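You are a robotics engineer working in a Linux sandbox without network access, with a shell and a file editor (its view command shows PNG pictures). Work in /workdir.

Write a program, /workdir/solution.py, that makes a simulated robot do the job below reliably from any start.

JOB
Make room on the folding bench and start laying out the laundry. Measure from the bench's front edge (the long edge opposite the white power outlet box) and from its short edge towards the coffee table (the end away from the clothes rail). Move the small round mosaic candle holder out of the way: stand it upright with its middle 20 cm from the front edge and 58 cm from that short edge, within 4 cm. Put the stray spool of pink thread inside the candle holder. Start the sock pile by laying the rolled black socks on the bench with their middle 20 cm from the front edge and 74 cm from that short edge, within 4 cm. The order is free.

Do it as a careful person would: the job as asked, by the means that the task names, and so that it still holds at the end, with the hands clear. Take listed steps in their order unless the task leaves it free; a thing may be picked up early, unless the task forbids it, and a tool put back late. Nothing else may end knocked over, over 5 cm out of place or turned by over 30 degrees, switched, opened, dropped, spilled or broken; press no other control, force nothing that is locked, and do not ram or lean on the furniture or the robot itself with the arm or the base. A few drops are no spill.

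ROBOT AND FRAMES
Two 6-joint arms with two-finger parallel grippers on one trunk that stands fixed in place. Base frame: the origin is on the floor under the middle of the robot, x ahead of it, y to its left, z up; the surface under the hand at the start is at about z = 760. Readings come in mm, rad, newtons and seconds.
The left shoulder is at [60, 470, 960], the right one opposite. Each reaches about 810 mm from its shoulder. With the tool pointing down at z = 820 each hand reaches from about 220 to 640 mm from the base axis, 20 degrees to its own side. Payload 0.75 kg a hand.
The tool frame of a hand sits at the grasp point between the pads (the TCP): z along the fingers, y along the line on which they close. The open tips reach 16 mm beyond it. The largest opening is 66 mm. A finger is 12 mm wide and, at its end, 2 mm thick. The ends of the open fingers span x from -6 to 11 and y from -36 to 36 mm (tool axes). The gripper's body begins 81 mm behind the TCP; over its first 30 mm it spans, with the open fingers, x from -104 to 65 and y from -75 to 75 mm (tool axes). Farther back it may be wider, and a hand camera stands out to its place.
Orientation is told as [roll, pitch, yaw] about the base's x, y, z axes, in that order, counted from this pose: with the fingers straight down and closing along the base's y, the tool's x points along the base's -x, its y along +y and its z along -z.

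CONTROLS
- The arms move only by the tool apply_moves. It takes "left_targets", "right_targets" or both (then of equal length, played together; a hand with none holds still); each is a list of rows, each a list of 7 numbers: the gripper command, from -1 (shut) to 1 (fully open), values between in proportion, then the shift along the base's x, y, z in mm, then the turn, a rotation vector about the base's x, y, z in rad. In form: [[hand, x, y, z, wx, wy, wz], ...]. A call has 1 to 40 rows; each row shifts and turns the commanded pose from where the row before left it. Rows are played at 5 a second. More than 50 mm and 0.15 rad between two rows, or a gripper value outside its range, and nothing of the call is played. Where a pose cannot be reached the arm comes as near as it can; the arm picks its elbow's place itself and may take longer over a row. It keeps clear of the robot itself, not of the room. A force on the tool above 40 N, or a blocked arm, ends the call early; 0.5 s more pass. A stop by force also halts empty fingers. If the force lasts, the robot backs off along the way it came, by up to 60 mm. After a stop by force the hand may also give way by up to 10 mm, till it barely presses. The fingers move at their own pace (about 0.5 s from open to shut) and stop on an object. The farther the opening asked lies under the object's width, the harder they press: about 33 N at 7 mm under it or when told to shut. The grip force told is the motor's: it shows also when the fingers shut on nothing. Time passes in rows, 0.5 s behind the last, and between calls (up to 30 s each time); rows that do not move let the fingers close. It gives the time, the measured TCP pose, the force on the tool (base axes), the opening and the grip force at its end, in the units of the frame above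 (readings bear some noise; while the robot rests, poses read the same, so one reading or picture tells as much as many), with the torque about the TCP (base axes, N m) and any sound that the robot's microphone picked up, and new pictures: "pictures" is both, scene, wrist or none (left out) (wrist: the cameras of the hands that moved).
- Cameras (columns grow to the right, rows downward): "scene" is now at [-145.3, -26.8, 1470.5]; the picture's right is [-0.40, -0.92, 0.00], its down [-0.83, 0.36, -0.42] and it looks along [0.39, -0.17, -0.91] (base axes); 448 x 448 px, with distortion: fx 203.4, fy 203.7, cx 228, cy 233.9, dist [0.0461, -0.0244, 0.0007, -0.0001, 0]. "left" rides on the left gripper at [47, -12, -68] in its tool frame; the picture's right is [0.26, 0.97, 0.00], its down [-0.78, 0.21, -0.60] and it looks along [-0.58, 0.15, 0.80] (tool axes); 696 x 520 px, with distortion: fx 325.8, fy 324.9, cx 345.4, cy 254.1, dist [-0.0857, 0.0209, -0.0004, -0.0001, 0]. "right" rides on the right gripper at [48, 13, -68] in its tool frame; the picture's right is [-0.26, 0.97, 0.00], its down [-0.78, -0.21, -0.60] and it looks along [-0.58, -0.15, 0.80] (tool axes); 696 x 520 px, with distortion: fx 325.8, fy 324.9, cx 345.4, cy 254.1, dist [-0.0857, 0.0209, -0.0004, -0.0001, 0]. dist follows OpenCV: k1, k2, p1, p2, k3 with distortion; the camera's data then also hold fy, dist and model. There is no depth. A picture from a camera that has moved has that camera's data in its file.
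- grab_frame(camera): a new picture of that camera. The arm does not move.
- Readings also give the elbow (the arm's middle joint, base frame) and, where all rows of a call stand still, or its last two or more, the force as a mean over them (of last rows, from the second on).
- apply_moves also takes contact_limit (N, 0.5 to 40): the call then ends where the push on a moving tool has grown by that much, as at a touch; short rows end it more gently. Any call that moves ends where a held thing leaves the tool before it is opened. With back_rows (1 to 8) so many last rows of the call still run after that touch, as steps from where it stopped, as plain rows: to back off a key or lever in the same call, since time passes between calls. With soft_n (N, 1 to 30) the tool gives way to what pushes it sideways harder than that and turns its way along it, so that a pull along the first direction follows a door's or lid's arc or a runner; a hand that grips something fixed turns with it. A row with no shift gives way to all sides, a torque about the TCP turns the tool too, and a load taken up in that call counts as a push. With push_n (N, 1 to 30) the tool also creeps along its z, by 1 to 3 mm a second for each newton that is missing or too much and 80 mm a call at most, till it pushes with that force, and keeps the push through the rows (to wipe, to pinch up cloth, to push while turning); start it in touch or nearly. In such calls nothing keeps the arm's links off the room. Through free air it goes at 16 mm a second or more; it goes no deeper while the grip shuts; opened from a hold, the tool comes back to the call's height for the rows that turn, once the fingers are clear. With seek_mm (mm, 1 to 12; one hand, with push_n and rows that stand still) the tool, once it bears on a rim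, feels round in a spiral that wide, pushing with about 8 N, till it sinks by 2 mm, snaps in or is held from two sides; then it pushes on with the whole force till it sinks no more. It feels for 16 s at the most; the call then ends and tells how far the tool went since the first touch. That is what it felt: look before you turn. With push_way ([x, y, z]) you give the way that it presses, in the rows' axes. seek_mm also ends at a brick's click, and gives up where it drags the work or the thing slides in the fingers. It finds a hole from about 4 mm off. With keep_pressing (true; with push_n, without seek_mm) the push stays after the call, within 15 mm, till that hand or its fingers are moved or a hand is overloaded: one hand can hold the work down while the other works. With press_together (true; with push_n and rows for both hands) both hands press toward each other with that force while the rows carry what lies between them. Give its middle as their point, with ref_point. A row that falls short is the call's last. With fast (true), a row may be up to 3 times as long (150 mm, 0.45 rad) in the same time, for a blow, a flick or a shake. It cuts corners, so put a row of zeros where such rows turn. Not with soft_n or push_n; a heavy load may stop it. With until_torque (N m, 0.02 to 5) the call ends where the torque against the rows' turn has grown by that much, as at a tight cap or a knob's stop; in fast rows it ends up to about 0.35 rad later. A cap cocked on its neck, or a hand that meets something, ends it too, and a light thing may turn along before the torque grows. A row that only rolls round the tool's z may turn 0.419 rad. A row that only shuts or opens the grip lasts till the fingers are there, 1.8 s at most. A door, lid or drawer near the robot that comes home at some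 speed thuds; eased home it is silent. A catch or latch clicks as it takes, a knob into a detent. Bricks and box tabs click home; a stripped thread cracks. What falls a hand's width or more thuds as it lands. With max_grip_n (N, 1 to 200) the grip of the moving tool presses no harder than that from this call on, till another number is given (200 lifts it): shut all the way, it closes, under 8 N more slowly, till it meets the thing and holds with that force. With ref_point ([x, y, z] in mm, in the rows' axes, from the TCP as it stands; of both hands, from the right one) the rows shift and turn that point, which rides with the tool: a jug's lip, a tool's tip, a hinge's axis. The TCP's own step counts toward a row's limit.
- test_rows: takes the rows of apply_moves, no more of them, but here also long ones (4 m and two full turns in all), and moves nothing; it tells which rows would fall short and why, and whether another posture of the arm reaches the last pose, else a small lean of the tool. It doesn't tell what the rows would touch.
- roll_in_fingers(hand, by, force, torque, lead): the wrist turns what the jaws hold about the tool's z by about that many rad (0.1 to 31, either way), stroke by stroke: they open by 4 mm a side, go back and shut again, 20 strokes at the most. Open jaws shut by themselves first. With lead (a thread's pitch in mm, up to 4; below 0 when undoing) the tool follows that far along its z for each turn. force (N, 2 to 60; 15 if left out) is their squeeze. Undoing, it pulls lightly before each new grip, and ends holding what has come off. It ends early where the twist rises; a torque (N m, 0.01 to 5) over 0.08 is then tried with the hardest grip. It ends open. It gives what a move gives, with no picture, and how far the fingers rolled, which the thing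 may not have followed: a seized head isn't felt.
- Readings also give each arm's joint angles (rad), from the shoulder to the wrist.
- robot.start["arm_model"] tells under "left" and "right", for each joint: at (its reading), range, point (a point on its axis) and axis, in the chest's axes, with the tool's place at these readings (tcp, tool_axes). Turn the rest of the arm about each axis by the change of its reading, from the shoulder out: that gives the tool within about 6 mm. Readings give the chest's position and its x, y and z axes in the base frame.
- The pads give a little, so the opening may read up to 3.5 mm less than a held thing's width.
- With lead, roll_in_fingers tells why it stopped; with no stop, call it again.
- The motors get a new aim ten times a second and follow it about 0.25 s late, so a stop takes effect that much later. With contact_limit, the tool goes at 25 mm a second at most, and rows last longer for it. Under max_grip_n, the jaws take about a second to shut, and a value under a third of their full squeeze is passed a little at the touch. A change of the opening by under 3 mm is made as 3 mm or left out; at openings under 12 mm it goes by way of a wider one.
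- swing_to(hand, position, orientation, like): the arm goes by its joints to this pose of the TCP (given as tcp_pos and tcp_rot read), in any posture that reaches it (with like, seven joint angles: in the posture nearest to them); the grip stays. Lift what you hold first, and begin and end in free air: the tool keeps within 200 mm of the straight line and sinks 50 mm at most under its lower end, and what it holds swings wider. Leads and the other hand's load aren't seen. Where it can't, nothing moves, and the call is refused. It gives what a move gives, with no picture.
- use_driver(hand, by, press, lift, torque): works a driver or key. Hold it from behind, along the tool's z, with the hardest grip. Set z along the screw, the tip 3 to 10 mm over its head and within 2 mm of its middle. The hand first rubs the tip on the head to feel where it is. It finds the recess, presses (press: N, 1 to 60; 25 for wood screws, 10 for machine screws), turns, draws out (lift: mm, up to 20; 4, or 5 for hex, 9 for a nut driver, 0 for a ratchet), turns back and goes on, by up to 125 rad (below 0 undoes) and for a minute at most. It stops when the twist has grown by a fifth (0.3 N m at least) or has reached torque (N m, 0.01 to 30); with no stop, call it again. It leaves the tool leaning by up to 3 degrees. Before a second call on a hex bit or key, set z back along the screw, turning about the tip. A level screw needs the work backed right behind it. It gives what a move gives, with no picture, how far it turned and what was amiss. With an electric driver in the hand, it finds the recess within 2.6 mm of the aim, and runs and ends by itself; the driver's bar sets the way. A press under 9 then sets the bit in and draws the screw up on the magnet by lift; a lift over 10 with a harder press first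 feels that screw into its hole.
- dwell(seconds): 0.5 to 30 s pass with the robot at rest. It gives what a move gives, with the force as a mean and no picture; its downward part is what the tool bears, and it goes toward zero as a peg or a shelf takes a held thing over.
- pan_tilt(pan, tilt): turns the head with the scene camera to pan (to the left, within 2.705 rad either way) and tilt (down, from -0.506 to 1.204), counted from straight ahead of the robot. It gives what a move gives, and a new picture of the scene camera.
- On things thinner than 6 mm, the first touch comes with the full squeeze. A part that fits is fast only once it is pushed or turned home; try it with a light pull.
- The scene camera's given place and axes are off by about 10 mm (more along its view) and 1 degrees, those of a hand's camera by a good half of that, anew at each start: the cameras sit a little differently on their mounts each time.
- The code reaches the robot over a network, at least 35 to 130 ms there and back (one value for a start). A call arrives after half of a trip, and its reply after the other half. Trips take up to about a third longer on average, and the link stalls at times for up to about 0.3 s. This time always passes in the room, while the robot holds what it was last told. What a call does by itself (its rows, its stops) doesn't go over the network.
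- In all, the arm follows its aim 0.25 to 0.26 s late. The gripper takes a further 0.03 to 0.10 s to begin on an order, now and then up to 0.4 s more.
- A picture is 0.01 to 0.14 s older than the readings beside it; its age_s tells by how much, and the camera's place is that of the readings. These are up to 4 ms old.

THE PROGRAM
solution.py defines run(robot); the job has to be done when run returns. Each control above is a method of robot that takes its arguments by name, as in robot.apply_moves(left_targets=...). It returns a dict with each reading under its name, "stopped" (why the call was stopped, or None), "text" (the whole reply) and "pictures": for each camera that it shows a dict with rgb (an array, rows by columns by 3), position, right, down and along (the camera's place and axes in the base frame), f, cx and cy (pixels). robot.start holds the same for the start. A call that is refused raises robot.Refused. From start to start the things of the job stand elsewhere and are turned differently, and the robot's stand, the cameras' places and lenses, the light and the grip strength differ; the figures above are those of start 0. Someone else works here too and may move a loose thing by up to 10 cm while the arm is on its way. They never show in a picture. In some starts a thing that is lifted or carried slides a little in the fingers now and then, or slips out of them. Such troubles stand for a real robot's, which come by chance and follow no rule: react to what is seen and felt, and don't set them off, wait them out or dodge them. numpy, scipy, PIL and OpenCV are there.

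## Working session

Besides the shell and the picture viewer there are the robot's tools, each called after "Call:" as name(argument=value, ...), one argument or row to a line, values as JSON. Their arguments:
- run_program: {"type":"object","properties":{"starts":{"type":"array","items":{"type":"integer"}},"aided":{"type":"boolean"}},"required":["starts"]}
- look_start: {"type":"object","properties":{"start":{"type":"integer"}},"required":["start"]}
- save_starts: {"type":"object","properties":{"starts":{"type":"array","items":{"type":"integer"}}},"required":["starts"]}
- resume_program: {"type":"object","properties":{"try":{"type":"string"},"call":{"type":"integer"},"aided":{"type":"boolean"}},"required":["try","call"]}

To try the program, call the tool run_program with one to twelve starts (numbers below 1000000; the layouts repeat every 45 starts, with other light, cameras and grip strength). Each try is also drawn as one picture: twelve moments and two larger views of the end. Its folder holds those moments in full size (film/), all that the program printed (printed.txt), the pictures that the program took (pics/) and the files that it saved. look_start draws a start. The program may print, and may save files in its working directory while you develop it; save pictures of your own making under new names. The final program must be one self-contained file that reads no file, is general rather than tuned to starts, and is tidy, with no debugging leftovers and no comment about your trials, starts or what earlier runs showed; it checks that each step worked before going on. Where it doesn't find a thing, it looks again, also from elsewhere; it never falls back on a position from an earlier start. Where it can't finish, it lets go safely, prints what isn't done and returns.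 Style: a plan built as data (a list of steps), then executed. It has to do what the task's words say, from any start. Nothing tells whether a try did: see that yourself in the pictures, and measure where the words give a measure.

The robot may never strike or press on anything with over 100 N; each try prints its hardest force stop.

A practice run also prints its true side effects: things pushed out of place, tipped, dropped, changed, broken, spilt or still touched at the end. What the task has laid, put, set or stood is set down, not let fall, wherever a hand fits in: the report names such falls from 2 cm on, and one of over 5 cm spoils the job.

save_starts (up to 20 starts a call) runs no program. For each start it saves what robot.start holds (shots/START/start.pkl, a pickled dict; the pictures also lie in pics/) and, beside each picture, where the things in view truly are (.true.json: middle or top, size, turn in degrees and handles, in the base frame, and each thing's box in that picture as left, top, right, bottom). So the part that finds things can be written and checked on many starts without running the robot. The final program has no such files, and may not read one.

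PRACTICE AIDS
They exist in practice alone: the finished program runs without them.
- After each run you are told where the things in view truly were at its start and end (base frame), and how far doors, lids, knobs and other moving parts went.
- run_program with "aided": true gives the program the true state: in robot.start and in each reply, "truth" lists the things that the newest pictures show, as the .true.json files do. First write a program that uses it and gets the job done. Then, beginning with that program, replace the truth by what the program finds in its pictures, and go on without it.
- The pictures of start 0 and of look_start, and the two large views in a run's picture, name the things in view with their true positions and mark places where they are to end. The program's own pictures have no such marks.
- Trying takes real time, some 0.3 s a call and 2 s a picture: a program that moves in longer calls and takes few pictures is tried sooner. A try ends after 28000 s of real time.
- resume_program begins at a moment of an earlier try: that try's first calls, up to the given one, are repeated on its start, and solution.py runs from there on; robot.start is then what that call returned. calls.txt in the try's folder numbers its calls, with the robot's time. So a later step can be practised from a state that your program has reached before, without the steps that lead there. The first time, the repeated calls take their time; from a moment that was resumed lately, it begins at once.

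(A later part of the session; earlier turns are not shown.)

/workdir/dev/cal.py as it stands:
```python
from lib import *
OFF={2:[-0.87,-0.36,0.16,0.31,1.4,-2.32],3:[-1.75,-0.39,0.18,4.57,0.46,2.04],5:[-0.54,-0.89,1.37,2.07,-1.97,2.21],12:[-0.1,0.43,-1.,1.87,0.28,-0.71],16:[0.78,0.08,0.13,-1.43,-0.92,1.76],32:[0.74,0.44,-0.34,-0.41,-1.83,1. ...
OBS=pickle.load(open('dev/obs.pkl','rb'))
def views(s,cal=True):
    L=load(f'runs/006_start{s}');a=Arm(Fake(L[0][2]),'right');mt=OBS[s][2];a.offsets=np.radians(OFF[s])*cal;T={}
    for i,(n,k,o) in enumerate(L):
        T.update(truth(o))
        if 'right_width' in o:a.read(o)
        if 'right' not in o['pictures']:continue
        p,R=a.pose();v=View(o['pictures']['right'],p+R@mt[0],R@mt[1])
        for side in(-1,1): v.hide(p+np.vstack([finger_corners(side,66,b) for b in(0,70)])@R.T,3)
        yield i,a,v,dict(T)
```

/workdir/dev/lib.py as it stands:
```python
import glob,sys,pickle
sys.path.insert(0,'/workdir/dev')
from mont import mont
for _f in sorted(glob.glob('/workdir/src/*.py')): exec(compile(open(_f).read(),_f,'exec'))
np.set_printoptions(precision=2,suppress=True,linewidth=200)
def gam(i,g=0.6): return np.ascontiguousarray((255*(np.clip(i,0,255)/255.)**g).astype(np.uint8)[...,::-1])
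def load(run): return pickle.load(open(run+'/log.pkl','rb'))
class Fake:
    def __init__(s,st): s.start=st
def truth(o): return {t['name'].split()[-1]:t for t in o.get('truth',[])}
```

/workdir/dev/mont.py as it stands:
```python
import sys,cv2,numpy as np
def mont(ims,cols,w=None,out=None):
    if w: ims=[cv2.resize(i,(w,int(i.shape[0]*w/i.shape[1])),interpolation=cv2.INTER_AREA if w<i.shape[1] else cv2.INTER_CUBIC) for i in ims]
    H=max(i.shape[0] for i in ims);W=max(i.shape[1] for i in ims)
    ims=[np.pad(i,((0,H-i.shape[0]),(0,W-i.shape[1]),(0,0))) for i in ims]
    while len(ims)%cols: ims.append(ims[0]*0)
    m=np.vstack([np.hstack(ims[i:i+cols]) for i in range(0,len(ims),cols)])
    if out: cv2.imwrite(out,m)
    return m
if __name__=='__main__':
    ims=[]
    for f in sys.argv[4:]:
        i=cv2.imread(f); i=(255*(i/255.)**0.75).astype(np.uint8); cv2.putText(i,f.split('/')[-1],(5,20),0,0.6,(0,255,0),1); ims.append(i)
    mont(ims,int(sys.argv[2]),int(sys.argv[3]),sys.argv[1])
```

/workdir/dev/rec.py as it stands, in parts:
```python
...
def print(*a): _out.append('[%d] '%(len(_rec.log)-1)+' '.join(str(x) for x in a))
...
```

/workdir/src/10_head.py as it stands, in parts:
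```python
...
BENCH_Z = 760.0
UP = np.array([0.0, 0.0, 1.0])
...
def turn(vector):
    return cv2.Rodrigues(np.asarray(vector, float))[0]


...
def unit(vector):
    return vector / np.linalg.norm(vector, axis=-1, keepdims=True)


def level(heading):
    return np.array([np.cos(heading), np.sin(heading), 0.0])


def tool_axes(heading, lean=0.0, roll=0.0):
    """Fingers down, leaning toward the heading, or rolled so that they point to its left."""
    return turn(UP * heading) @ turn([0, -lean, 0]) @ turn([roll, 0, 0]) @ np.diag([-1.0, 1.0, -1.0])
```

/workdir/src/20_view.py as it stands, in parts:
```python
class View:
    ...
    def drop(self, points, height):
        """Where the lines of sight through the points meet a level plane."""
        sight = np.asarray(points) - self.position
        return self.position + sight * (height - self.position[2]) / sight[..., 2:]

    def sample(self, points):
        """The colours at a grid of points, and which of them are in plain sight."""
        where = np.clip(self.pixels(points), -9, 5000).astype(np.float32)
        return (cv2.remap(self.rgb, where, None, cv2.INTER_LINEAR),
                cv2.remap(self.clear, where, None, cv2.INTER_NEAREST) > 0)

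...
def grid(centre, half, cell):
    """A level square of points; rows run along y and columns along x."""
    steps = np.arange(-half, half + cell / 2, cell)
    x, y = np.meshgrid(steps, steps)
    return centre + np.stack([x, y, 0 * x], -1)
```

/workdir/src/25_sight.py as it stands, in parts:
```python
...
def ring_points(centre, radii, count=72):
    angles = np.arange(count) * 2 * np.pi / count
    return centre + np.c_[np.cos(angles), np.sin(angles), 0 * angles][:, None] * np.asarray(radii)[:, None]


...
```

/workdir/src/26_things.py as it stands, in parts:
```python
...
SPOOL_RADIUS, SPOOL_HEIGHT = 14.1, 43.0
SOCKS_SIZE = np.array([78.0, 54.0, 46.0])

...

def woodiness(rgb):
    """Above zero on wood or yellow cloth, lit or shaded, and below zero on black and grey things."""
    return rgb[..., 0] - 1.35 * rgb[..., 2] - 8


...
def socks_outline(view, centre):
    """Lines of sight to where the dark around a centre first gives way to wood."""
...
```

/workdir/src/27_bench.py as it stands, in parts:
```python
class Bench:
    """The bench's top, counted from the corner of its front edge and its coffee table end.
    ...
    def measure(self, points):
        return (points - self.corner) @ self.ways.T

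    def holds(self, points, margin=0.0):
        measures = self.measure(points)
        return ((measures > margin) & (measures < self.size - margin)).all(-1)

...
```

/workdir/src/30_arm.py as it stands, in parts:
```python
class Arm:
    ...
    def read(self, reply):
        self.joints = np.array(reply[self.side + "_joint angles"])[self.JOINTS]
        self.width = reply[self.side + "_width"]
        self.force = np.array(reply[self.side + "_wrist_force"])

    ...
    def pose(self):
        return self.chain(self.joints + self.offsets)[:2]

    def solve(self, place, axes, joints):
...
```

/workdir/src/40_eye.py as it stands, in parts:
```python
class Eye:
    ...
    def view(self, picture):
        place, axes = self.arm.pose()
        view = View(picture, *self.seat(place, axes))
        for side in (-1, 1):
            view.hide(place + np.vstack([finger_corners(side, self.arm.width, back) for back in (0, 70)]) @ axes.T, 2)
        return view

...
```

```bash
cd /workdir && cat > dev/t18.py <<'EOF'
from cal import *
ims=[]
for s in OFF:
    vs=[]
    for i,a,v,T in views(s,1):
        c=np.array(T['socks']['centre'])
        vis=v.sample(ring_points(c,[50]))[1].mean()
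        if vis>.9 and np.linalg.norm(c-v.position)<300: vs.append((-unit(v.position-c)[2],i,v,c))
    vs.sort(key=lambda x:x[0]);d,i,v,c=vs[0];print(s,i,d)
    c[2]=783
    g=grid(np.zeros(3),70,0.35)@turn(UP*2.49).T+c
    rgb,_=v.sample(g);im=gam(rgb,.6)
    l=socks_outline(v,c)[:,15]
    for p in (l-c)@turn(UP*2.49): cv2.circle(im,(int(p[0]/.35+200),int(p[1]/.35+200)),1,(0,255,0),-1)
    for k in range(-60,61,10): cv2.line(im,(0,int(200+k/.35)),(8,int(200+k/.35)),(255,0,0),1)
    ims.append(im);print(rgb[200,200],rgb[20,200],rgb[200,20])
mont(ims,3,400,'view/a.png')
EOF
python3 dev/t18.py
```

```text
2 72 -0.9804593868768622
[16.58 14.02 13.47] [73.97 55.6  36.54] [104.95  76.76  54.2 ]
3 89 -0.9765969823847418
[25.   20.81 18.98] [129.05  92.05  61.03] [142.2  102.91  70.12]
5 106 -0.9809632223787258
[23.94 21.64 21.32] [118.32  93.71  67.7 ] [116.87  93.52  68.77]
12 94 -0.9876193540953542
[28.17 24.17 24.17] [92.52 68.44 46.88] [136.19 101.03  72.03]
16 92 -0.9855377540015605
[27.62 23.81 24.62] [110.48  83.31  58.41] [146.91 111.    78.91]
32 86 -0.981356833539169
[20.09 16.07 15.94] [101.26  75.67  49.02] [114.47  85.24  59.41]
```

View /workdir/view/a.png

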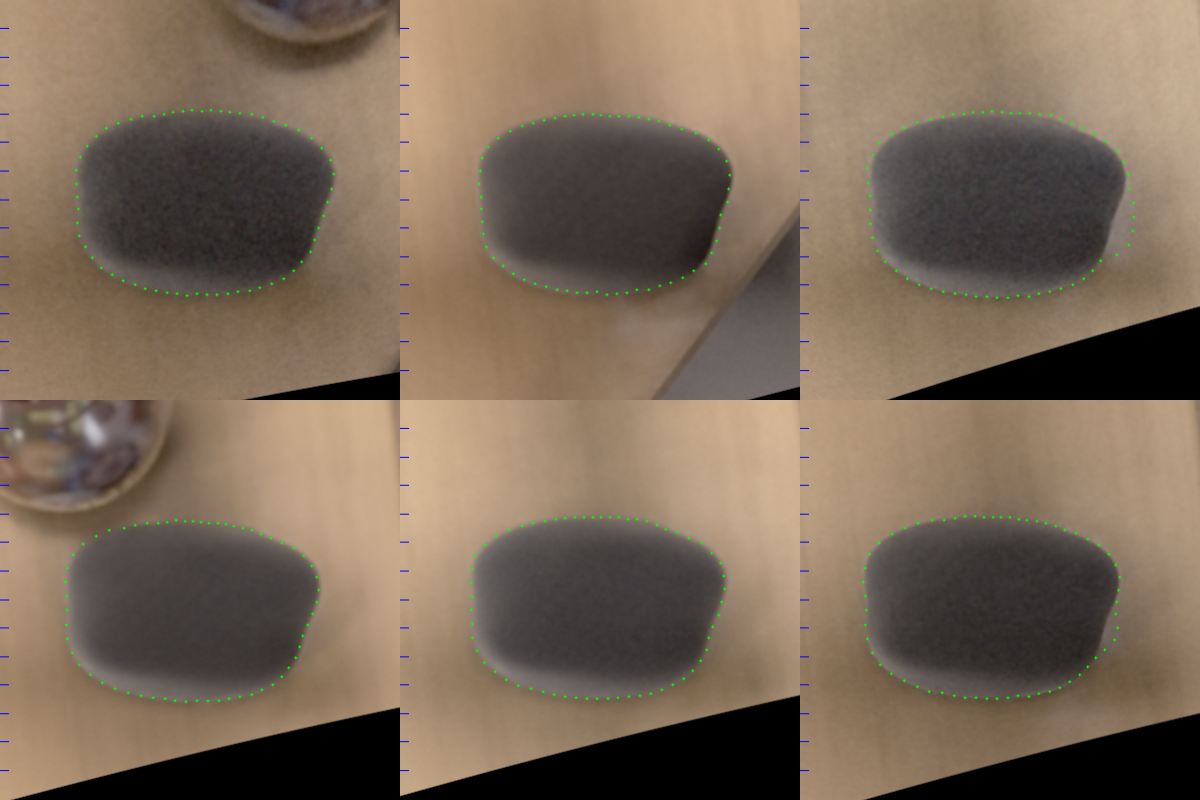

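```bash
cd /workdir && python3 - <<'EOF'
s=open('src/26_things.py').read()
s=s[:s.index('def woodiness')]
s=s.replace("[78.0, 54.0, 46.0]","[85.0, 61.0, 46.0]")
s+='''def woodiness(view, rgb):
    """Above zero on wood, lit or shaded, and below zero on black and grey things."""
    wood = np.percentile(view.rgb[::8, ::8, 0] - view.rgb[::8, ::8, 2], 85)
    return rgb[..., 0] - rgb[..., 2] - 0.33 * wood


def socks_gaps(pose, lines):
    """How far each line of sight, given as a row of points, passes from socks at x, y and heading."""
    local = (lines - [pose[0], pose[1], BENCH_Z + SOCKS_SIZE[2] / 2]) @ turn(UP * pose[2])
    return 30 * (np.linalg.norm(2 * local / SOCKS_SIZE, 2.5, axis=-1).min(1) - 1)


def outline(view, centre, bench):
    """The points at which the dark around a centre first gives way to the bench's wood."""
    points = ring_points(centre, np.arange(10, 75, 0.5), 60)
    rgb, clear = view.sample(points)
    clear &= bench.holds(view.drop(points, BENCH_Z))
    wood = ndimage.gaussian_filter1d(woodiness(view, rgb), 2, mode="nearest") > 0
    first = range(len(points)), (wood | ~clear).argmax(1)
    return points[first][wood[first] & clear[first]]


def find_socks(view, near, half, bench):
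    """The middle and the heading of an evenly dark lump with the outline of the rolled socks."""
    points = grid(np.r_[near[:2], BENCH_Z + SOCKS_SIZE[2] / 2], half + 50, 2.5)
    rgb, clear = view.sample(points)
    dark = (ndimage.gaussian_filter(woodiness(view, rgb), 1) < 0) & clear & bench.holds(points, -20)
    depth = ndimage.gaussian_filter(2.5 * ndimage.distance_transform_edt(dark), 1.5)
    best, most = None, 36
    for guess in points[(depth == ndimage.maximum_filter(depth, 5)) & (depth > 18) & (depth < 42)]:
        edges = outline(view, guess, bench)
        inside = view.sample(ring_points(guess, np.arange(2, 16, 2)))[0].mean(-1)
        if len(edges) <= most or np.percentile(inside, 90) > 2 * np.percentile(inside, 10) + 6:
            continue
        lines = np.stack([view.drop(edges, BENCH_Z + height) for height in np.linspace(0, SOCKS_SIZE[2], 31)], 1)
        fit = min((least_squares(socks_gaps, np.r_[guess[:2], heading], args=(lines,), loss="cauchy", f_scale=2,
                                 x_scale=[1, 1, 0.03]) for heading in (0, 1, 2)), key=lambda fit: fit.cost)
        count = np.sum(np.abs(fit.fun) < 2.5)
        if count > most:
            best, most = (np.r_[fit.x[:2], guess[2]], fit.x[2]), count
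    return best


'''
open('src/26_things.py','w').write(s)
EOF
cat > dev/t19.py <<'EOF'
from cal import *
import time
for cal in (0,1):
  for s in OFF:
    out='';E=[];t=time.time()
    for i,a,v,T in views(s,cal):
        B=Bench(*(np.array(T['bench']['top'])-660*level(np.pi/4)-130*level(-np.pi/4))[:2],np.pi/4)
        c=np.array(T['socks']['centre'])
        vis=v.sample(ring_points(c,[40]))[1].mean()
        f=find_socks(v,np.array([430,-130,0]),320,B)
        out+=('.' if vis<.9 else 'm') if f is None else 'o' if np.linalg.norm(f[0]-c)<(15 if cal else 50) else 'X'
        if f is not None:E.append(np.r_[f[0]-c,f[1]%np.pi])
    print(cal,s,out,np.mean(E,0),np.std(E,0),(time.time()-t)/len(out))
EOF
python3 dev/t19.py
```

```text
0 2 oo.......o.............ooooo [2.23 6.75 2.   2.4 ] [6.91 6.03 0.   0.12] 0.030664154461451938
0 3 .o.........X...........ooooo [40.98  6.05  2.    2.7 ] [74.16 44.92  0.    0.14] 0.03221750259399414
0 5 Xo.....Xo....X.X.X.....ooooo [ 52.21 -25.81   2.     2.2 ] [62.29 15.24  0.    0.83] 0.03929056440080915
0 12 .o....XX.X.XXX.........ooooo [52.3   2.9   2.    2.66] [49.25 20.84  0.    0.17] 0.05155773673738752
0 16 .o...XXXXX...X..X.....ooooo [45.66 49.3   2.    2.33] [49.31 51.24  0.    0.71] 0.04330695116961444
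0 32 .o....X.....XXX....Xooooo [84.56 44.03  2.    1.64] [99.34 66.68  0.    0.95] 0.047438983917236326
1 2 oo.......o...X.........ooooo [ 2.66 10.88  2.    2.18] [13.28 36.43  0.    0.7 ] 0.03208320481436593
1 3 .o....X................ooooo [23.28  3.75  2.    2.54] [66.05 14.22  0.    0.06] 0.035481742450169156
1 5 Xo.....XoX...X.X.X.....ooooo [ 56.11 -18.66   2.     2.2 ] [62.24 16.33  0.    0.87] 0.038823178836277554
1 12 .o....X..X.X.X.........ooooo [35.56  8.51  2.    2.66] [44.64 17.91  0.    0.18] 0.050294969763074605
1 16 .o...X.XXX......X.....ooooo [40.3  42.95  2.    2.5 ] [46.16 52.25  0.    0.29] 0.04110629470260055
1 32 .o....X....XXX.....Xooooo [93.6  55.83  2.    1.63] [103.25  66.33   0.     0.96] 0.041596174240112305
```

```bash
cd /workdir && cat > dev/t20.py <<'EOF'
from cal import *
G=[];X=[]
for cal in (0,1):
  for s in OFF:
    for i,a,v,T in views(s,cal):
        B=Bench(*(np.array(T['bench']['top'])-660*level(np.pi/4)-130*level(-np.pi/4))[:2],np.pi/4)
        c=np.array(T['socks']['centre'])
        f=find_socks(v,np.array([430,-130,0]),320,B)
        if f is None: continue
        e=outline(v,f[0],B);l=np.stack([v.drop(e, BENCH_Z + h) for h in np.linspace(0, SOCKS_SIZE[2], 31)], 1)
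        g=abs(socks_gaps([*f[0][:2],f[1]],l))
        p=np.log(v.sample(grid(f[0],16,1))[0].mean(-1)+10)
        sp=(ndimage.gaussian_filter(p,1.5)-ndimage.gaussian_filter(p,4)).std()
        (G if np.linalg.norm(f[0]-c)<(15 if cal else 50) else X).append([len(e),(g<2.5).sum(),(g<2.5).mean(),np.median(g),sp*100,np.linalg.norm(f[0]-T['holder']['centre'])])
for A in (G,X): print(np.percentile(A,[0,5,50,95,100],axis=0))
EOF
python3 dev/t20.py
```

```text
[[ 32.    31.     0.83   0.35   0.85  82.97]
 [ 46.05  38.95   0.88   0.53   0.98  85.39]
 [ 60.    57.     0.95   0.78   1.33 123.29]
 [ 60.    59.15   1.     1.     4.23 232.19]
 [ 60.    60.     1.     1.12  14.9  237.11]]
[[16.   11.    0.19  0.54  6.32 11.02]
 [57.   12.75  0.28  1.28  8.59 11.34]
 [60.   34.    0.57  1.97 14.01 14.44]
 [60.   41.    0.7   7.8  17.25 45.23]
 [60.   46.    0.77 11.86 18.63 56.21]]
```

```bash
cd /workdir && python3 - <<'EOF'
s=open('src/26_things.py').read()
s=s.replace('''def socks_gaps(''','''def speckle(view, centre):
    """How unevenly bright a patch is: cloth has about 0.01 and mosaic over 0.06."""
    rgb, clear = view.sample(grid(centre, 14, 1))
    shade = np.log(np.where(clear, rgb.mean(-1), np.median(rgb)) + 10)
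    return np.std(ndimage.gaussian_filter(shade, 1.5) - ndimage.gaussian_filter(shade, 4))


def socks_gaps(''')
s=s.replace('''        inside = view.sample(ring_points(guess, np.arange(2, 16, 2)))[0].mean(-1)
        if len(edges) <= most or np.percentile(inside, 90) > 2 * np.percentile(inside, 10) + 6:
''','''        if len(edges) <= most or speckle(view, guess) > 0.05:
''')
s=s.replace("best, most = None, 36","best, most = None, 30").replace("if count > most:","if count > max(most, 0.7 * len(edges)):")
open('src/26_things.py','w').write(s)
EOF
python3 dev/t19.py; cat > dev/t21.py <<'EOF'
from lib import *
import json
st=pickle.load(open('shots/0/start.pkl','rb'));a=Arm(Fake(st),'right');print(a.limits,a.points,a.axes,a.zero,st.keys())
for s in range(35):
    T={}
    for f in glob.glob(f'shots/{s}/pics/*.true.json'):
        j=json.load(open(f));j=j if isinstance(j,list) else j.get('things',j)
        for t in j: T[t['name']]=t
    if s==0: print(T)
    g=lambda n:[t for k,t in T.items() if k.endswith(n) and not k.startswith('goal')]
    if not g('bench'): continue
    B=Bench(*(np.array(g('bench')[0]['top'])-660*level(np.pi/4)-130*level(-np.pi/4))[:2],np.pi/4)
    print(s,B.corner[:2].round(),'sh',B.measure(a.shoulder).round(),*[(n,B.measure(np.array(g(n)[0]['centre'])).round(),int(np.linalg.norm((np.array(g(n)[0]['centre'])-a.shoulder)[:2]))) for n in('holder','spool','socks') if g(n)])
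EOF
python3 dev/t21.py
```

```text
0 2 oo.......o..XX.........ooooo [ 8.78 28.66  2.    2.25] [14.57 44.28  0.    0.68] 0.028663039207458496
0 3 .o.........X...........ooooo [40.98  6.05  2.    2.7 ] [74.16 44.92  0.    0.14] 0.02989342382975987
0 5 .o......o....X...X.....ooooo [ 33.67 -19.16   2.     2.33] [61.14 10.94  0.    0.8 ] 0.030283757618495395
0 12 .o.........XXX.........ooooo [42.31 -3.63  2.    2.6 ] [53.24 20.18  0.    0.15] 0.03893551656178066
0 16 .o......X..X..........ooooo [ 51.08 -29.67   2.     2.47] [122.98 108.54   0.     0.06] 0.03185115920172797
0 32 .o..................ooooo [ -5.99 -16.49   2.     2.48] [4.96 2.5  0.   0.02] 0.03638751029968262
1 2 oo.......o..XX.........ooooo [ 7.   19.57  2.    2.25] [18.13 43.3   0.    0.7 ] 0.027526225362505232
1 3 .o.....................ooooo [-3.67 -2.05  2.    2.52] [1.59 0.93 0.   0.02] 0.03283579860414777
1 5 .o......o..............ooooo [-0.95 -3.87  2.    2.48] [1.55 1.28 0.   0.01] 0.028737306594848633
1 12 .o.........X.X.........ooooo [25.15  2.93  2.    2.62] [44.15 15.63  0.    0.18] 0.03546150241579328
1 16 .o....................ooooo [-1.82 -4.62  2.    2.49] [0.44 1.82 0.   0.02] 0.03236010339525011
1 32 .o..................ooooo [-0.12 -4.58  2.    2.48] [0.54 1.69 0.   0.02] 0.03808126449584961
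[[-3.05  3.05]
 [-1.82  1.22]
 [ 0.03  3.11]
 [-3.05  3.05]
 [-1.83  2.2 ]
 [-3.05  3.05]] [[  60.1 -470.   912. ]
 [  60.1 -470.   960. ]
 [  91.6 -445.7 1263.3]
 [ 245.6 -326.8 1309.6]
 [ 322.6 -267.3 1332.8]
 [ 321.6 -267.9 1228. ]] [[ 0.    0.    1.  ]
 [-0.61  0.79  0.  ]
 [-0.61  0.79  0.  ]
 [ 0.77  0.59  0.23]
 [-0.61  0.79  0.  ]
 [-0.01 -0.01 -1.  ]] [ 0.66 -0.07  1.4   0.    1.81  0.66] dict_keys(['stopped', 'text', 't', 'left_tcp_pos', 'left_tcp_rot', 'left_wrist_force', 'left_ft_torque', 'left_width', 'left_grasp_force', 'left_joint angles', 'left_elbow', 'right_tcp_pos', 'right_tcp_rot', 'right_wrist_force', 'right_ft_torque', 'right_width', 'right_grasp_force', 'right_joint angles', 'right_elbow', 'chest position', 'chest axes', 'head pan, tilt', 'pictures', 'arm_model'])
{'mosaic candle holder': {'name': 'mosaic candle holder', 'centre': [562.0, 15.0, 794.0], 'size': [78.0, 76.0, 68.0], 'yaw': -37.0, 'tilt': 0, 'foot_top_z': [760.0, 828.0]}, 'front of the bench': {'name': 'front of the bench', 'top': [318.0, -177.0, 760.0], 'size': [200.0, 200.0], 'yaw': -135.0}, 'thread spool': {'name': 'thread spool', 'centre': [486.0, -204.0, 781.0], 'size': [28.0, 28.0, 43.0], 'yaw': -32.0, 'tilt': 0, 'foot_top_z': [760.0, 803.0]}, 'rolled socks': {'name': 'rolled socks', 'centre': [304.0, -130.0, 781.0], 'corners': [[320.0, -172.0, 774.0], [347.0, -139.0, 782.0], [295.0, -92.0, 773.0], [264.0, -128.0, 788.0]], 'top_z': 806.0}, 'washcloth': {'name': 'washcloth', 'centre': [443.0, -426.0, 766.0], 'corners': [[395.0, -583.0, 767.0], [599.0, -372.0, 768.0], [452.0, -259.0, 763.0], [277.0, -497.0, 763.0]], 'top_z': 779.0, 'own_corners': [[452.0, -259.0, 763.0], [277.0, -497.0, 763.0], [311.0, -464.0, 769.0], [544.0, -292.0, 763.0]], 'lies_open': 0.59}}
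0 [-241. -552.] sh [270. 155.] ('holder', array([968., 167.]), 697) ('spool', array([760., 268.]), 502) ('socks', array([683.,  87.]), 418)
1 [-205. -516.] sh [220. 155.] ('holder', array([822.,  70.]), 608) ('spool', array([777., 254.]), 565) ('socks', array([683.,  88.]), 467)
2 [-276. -587.] sh [320. 155.] ('holder', array([768.,  39.]), 463) ('spool', array([768., 272.]), 463) ('socks', array([683.,  88.]), 368)
3 [-312. -622.] sh [370. 156.] ('holder', array([837., 195.]), 468) ('spool', array([918., 254.]), 556) ('socks', array([683.,  88.]), 320)
4 [-312. -622.] sh [370. 156.] ('holder', array([970.,  88.]), 603) ('spool', array([927., 271.]), 569) ('socks', array([683.,  88.]), 320)
5 [-241. -552.] sh [270. 155.] ('holder', array([735., 198.]), 466) ('spool', array([784., 294.]), 532) ('socks', array([683.,  87.]), 418)
6 [-241. -552.] sh [270. 155.] ('holder', array([780., 173.]), 509) ('spool', array([834., 287.]), 578) ('socks', array([683.,  87.]), 418)
7 [-170. -552.] sh [220. 105.] ('holder', array([813., 155.]), 595) ('spool', array([854., 285.]), 659) ('socks', array([683.,  87.]), 463)
8 [-241. -552.] sh [270. 155.] ('holder', array([936., 171.]), 665) ('spool', array([784., 275.]), 527) ('socks', array([683.,  87.]), 418)
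9 [-276. -587.] sh [320. 155.] ('holder', array([786., 122.]), 467) ('spool', array([972., 282.]), 664) ('socks', array([683.,  88.]), 368)
10 [-276. -587.] sh [320. 155.] ('holder', array([910.,  83.]), 594) ('spool', array([891., 273.]), 582) ('socks', array([683.,  88.]), 368)
11 [-276. -587.] sh [320. 155.] ('holder', array([946.,  79.]), 630) ('spool', array([786., 269.]), 479) ('socks', array([683.,  88.]), 368)
12 [-241. -552.] sh [270. 155.] ('holder', array([758., 124.]), 488) ('spool', array([821., 295.]), 567) ('socks', array([683.,  87.]), 418)
13 [-205. -587.] sh [270. 105.] ('holder', array([759., 109.]), 489) ('spool', array([852., 271.]), 605) ('socks', array([683.,  88.]), 413)
14 [-241. -552.] sh [270. 155.] ('holder', array([960., 181.]), 689) ('spool', array([724., 257.]), 465) ('socks', array([683.,  87.]), 418)
15 [-241. -552.] sh [270. 155.] ('holder', array([766., 171.]), 495) ('spool', array([830., 272.]), 572) ('socks', array([683.,  87.]), 418)
16 [-241. -552.] sh [270. 155.] ('holder', array([812.,  83.]), 546) ('spool', array([781., 258.]), 520) ('socks', array([683.,  87.]), 418)
17 [-311. -622.] sh [369. 155.] ('holder', array([967., 167.]), 597) ('spool', array([975., 257.]), 614) ('socks', array([683.,  88.]), 320)
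18 [-241. -552.] sh [270. 155.] ('holder', array([966., 160.]), 695) ('spool', array([873., 265.]), 612) ('socks', array([683.,  87.]), 418)
19 [-241. -552.] sh [270. 155.] ('holder', array([830., 151.]), 559) ('spool', array([836., 286.]), 580) ('socks', array([683.,  87.]), 418)
20 [-241. -552.] sh [270. 155.] ('holder', array([836.,  57.]), 573) ('spool', array([833., 290.]), 578) ('socks', array([683.,  87.]), 418)
21 [-241. -552.] sh [270. 155.] ('holder', array([927., 107.]), 658) ('spool', array([744., 252.]), 483) ('socks', array([683.,  87.]), 418)
22 [-312. -622.] sh [370. 156.] ('holder', array([828.,  66.]), 466) ('spool', array([928., 252.]), 566) ('socks', array([683.,  88.]), 320)
23 [-241. -622.] sh [320. 105.] ('holder', array([784., 100.]), 463) ('spool', array([881., 267.]), 583) ('socks', array([683.,  88.]), 363)
24 [-241. -552.] sh [270. 155.] ('holder', array([929.,  41.]), 668) ('spool', array([813., 266.]), 554) ('socks', array([683.,  87.]), 418)
25 [-205. -516.] sh [220. 155.] ('holder', array([912.,  68.]), 698) ('spool', array([816., 266.]), 606) ('socks', array([683.,  88.]), 467)
26 [-312. -622.] sh [370. 156.] ('holder', array([940., 205.]), 571) ('spool', array([773., 253.]), 414) ('socks', array([683.,  88.]), 320)
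27 [-205. -516.] sh [220. 155.] ('holder', array([862., 127.]), 643) ('spool', array([778., 255.]), 567) ('socks', array([683.,  88.]), 467)
28 [-205. -587.] sh [270. 105.] ('holder', array([946.,  71.]), 676) ('spool', array([850., 265.]), 602) ('socks', array([683.,  88.]), 413)
29 [-276. -587.] sh [320. 155.] ('holder', array([970., 143.]), 649) ('spool', array([802., 262.]), 493) ('socks', array([683.,  88.]), 368)
30 [-241. -552.] sh [270. 155.] ('holder', array([942.,  37.]), 681) ('spool', array([863., 269.]), 603) ('socks', array([683.,  87.]), 418)
31 [-276. -587.] sh [320. 155.] ('holder', array([937.,  48.]), 626) ('spool', array([895., 288.]), 590) ('socks', array([683.,  88.]), 368)
32 [-241. -552.] sh [270. 155.] ('holder', array([840., 148.]), 569) ('spool', array([773., 278.]), 517) ('socks', array([683.,  87.]), 418)
33 [-276. -587.] sh [320. 155.] ('holder', array([970., 122.]), 650) ('spool', array([959., 252.]), 646) ('socks', array([683.,  88.]), 368)
34 [-205. -587.] sh [270. 105.] ('holder', array([965., 104.]), 695) ('spool', array([838., 283.]), 595) ('socks', array([683.,  88.]), 413)
```

```bash
cd /workdir && cat > dev/t22.py <<'EOF'
from lib import *
A=[]
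for s in range(35):
    st=pickle.load(open(f'shots/{s}/start.pkl','rb'))
    A.append(np.r_[st['left_tcp_pos'],st['right_tcp_pos'],st['left_tcp_rot'],st['right_tcp_rot']])
A=np.array(A);print(A[:,:6].round().astype(int).tolist());print(A.min(0),A.max(0))
a=Arm(Fake(st),'right')
seed=np.array([0.7,0,1.5,0,1.5,0])
for r in (214,260,310,360,450,520,560,580,600,630,664,700):
    p=a.shoulder*[1,1,0]+level(.8)*r+UP*815
    print(r,*[(lambda j:None if j is None else j[[1,2,4]])(a.solve(p,tool_axes(.8,l),seed)) for l in (-.72,0,.2,.4,.55,.72)])
L=load('runs/007_start12')
for n,k,o in L[-30:-27]: print(n,o['text'][:900])
EOF
python3 dev/t22.py; cat runs/007_start12/printed.txt | tail -20
```

```text
[[385, 635, 1058, 321, -268, 1133], [282, 69, 1072, 316, -274, 1073], [290, -18, 1015, 286, -431, 1041], [289, -23, 1012, 352, -419, 1046], [290, -4, 1042, 307, -359, 1055], [289, -28, 1012, 371, -420, 1077], [290, -10, 1012, 306, -285, 1144], [350, 54, 1012, 378, -334, 1080], [353, 26, 1012, 290, -202, 1121], [289, -16, 1012, 358, -327, 1080], [353, 26, 1012, 319, -271, 1130], [290, 5, 1012, 405, -331, 1041], [290, -10, 1013, 337, -390, 1115], [289, -23, 1012, 276, -353, 1140], [351, 46, 1012, 335, -330, 1047], [290, 11, 1059, 344, -406, 1117], [290, 3, 1012, 383, -389, 1114], [353, 28, 1012, 352, -402, 1143], [377, 646, 1000, 333, -254, 1114], [353, 34, 1012, 283, -213, 1137], [353, 27, 1012, 285, -211, 1115], [350, 53, 1013, 393, -351, 1079], [290, -2, 1012, 274, -417, 1108], [290, 2, 1040, 303, -349, 1129], [343, 88, 1014, 384, -273, 1059], [338, 105, 1013, 347, -234, 1090], [411, 559, 991, 344, -492, 1078], [352, 37, 1012, 363, -299, 1052], [385, 633, 1039, 295, -196, 1138], [352, 39, 1012, 430, -403, 1071], [287, 44, 1073, 308, -176, 1072], [290, 2, 1043, 310, -281, 1136], [288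, 40, 1066, 385, -345, 1097], [287, 42, 1075, 277, -221, 1145], [384, 631, 999, 447, -360, 1054]]
[ 282.    -27.6   991.    274.3  -492.4  1041.3    -0.02    0.     -0.     -0.01    0.     -0.  ] [ 411.2   645.9  1074.7   447.2  -175.9  1144.6     0.02    0.04    0.      0.      0.01    0.  ]
214 [0.41 2.12 1.33] [-0.05  2.59  0.6 ] [-0.14  2.73  0.36] [-0.2   2.87  0.08] [-0.18  2.96 -0.19] [-0.05  3.06 -0.59]
260 [0.51 1.93 1.43] [0.07 2.43 0.64] [-0.02  2.57  0.39] [-0.06  2.71  0.09] [-0.06  2.81 -0.16] [ 0.02  2.91 -0.51]
310 [0.62 1.7  1.54] [0.19 2.24 0.71] [0.11 2.4  0.44] [0.06 2.54 0.14] [ 0.06  2.64 -0.1 ] [ 0.11  2.74 -0.42]
360 [0.75 1.44 1.67] [0.31 2.05 0.78] [0.23 2.21 0.51] [0.17 2.36 0.21] [ 0.16  2.46 -0.03] [ 0.19  2.56 -0.33]
450 [1.09 0.76 2.01] [0.54 1.65 0.96] [0.44 1.84 0.66] [0.38 2.01 0.36] [0.35 2.12 0.12] [ 0.36  2.23 -0.17]
520 None [0.75 1.25 1.14] [0.63 1.49 0.82] [0.55 1.69 0.5 ] [0.51 1.82 0.26] [ 0.5   1.95 -0.02]
560 None [0.9  0.96 1.29] [0.75 1.26 0.93] [0.66 1.49 0.6 ] [0.61 1.63 0.35] [0.59 1.77 0.07]
580 None [1.01 0.75 1.39] [0.83 1.12 1.  ] [0.72 1.37 0.65] [0.66 1.53 0.4 ] [0.63 1.67 0.12]
600 None [1.18 0.41 1.56] [0.91 0.96 1.08] [0.78 1.25 0.71] [0.72 1.42 0.46] [0.68 1.57 0.17]
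630 None None [1.08 0.62 1.25] [0.89 1.03 0.82] [0.81 1.23 0.55] [0.77 1.41 0.25]
664 None None None [1.06 0.69 0.99] [0.94 0.98 0.67] [0.87 1.19 0.36]
700 None None None None [1.16 0.55 0.88] [1.02 0.9  0.5 ]
apply_moves t: 40.1
left_tcp_pos: [328.7, 449.5, 1071.0]
left_tcp_rot: [-0.024, -0.009, 0.002]
left_wrist_force: [3.6, 0.0, -0.3]
left_ft_torque: [-0.04, -0.05, 0.01]
left_width: 66.1
left_grasp_force: 0.0
left_joint angles: [0.058, -0.302, 0.0, 1.85, 0.024, 1.585, 0.059]
left_elbow: [28.0, 471.7, 1264.2]
right_tcp_pos: [547.9, -185.4, 913.5]
right_tcp_rot: [-0.028, 0.011, 0.534]
right_wrist_force: [-30.7, -17.6, -5.7]
right_ft_torque: [0.11, -0.43, -0.01]
right_width: 65.5
right_grasp_force: 0.1
right_joint angles: [0.538, 0.864, 0.0, 0.696, -0.028, 1.593, 0.003]
right_elbow: [289.1, -332.9, 1109.9]
right joints allow a turn about the tool's z of: [2.967, -2.967]
chest position: [0.1, -0.0, 959.9]
chest axes: [[1.0, 0.0, 0.0], [0.0, 1.0, 0.0], [0.0, 0.0, 1.0]]
head pan, tilt: [-0.412, 0.791]
grab_frame taken
apply_moves t: 41.7
left_tcp_pos: [328.7, 449.5, 1071.1]
left_tcp_rot: [-0.024, -0.009, 0.002]
left_wrist_force: [3.3, -0.8, 0.3]
left_ft_torque: [0.05, -0.04, 0.01]
left_width: 66.1
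left_grasp_force: 0.0
left_joint angles: [0.058, -0.302, 0.0, 1.85, 0.024, 1.585, 0.059]
left_elbow: [28.0, 471.7, 1264.2]
right_tcp_pos: [548.5, -183.6, 856.2]
right_tcp_rot: [-0.033, 0.023, 0.534]
right_wrist_force: [0.2, -0.3, 4.6]
right_ft_torque: [-0.18, 0.28, 0.0]
right_width: 65.5
right_grasp_force: 0.0
right_joint angles: [0.543, 0.913, 0.0, 0.794, -0.033, 1.459, 0.01]
right_elbow: [294.9, -329.1, 1096.0]
right joints allow a turn about the tool's z of: [2.967, -2.967]
chest position: [0.1, -0.0, 959.9]
chest axes: [[1.0, 0.0, 0.0], [0.0, 1.0, 0.0], [0.0, 0.0, 1.0]]
head pan, tilt: [-0.412, 0.791]
```

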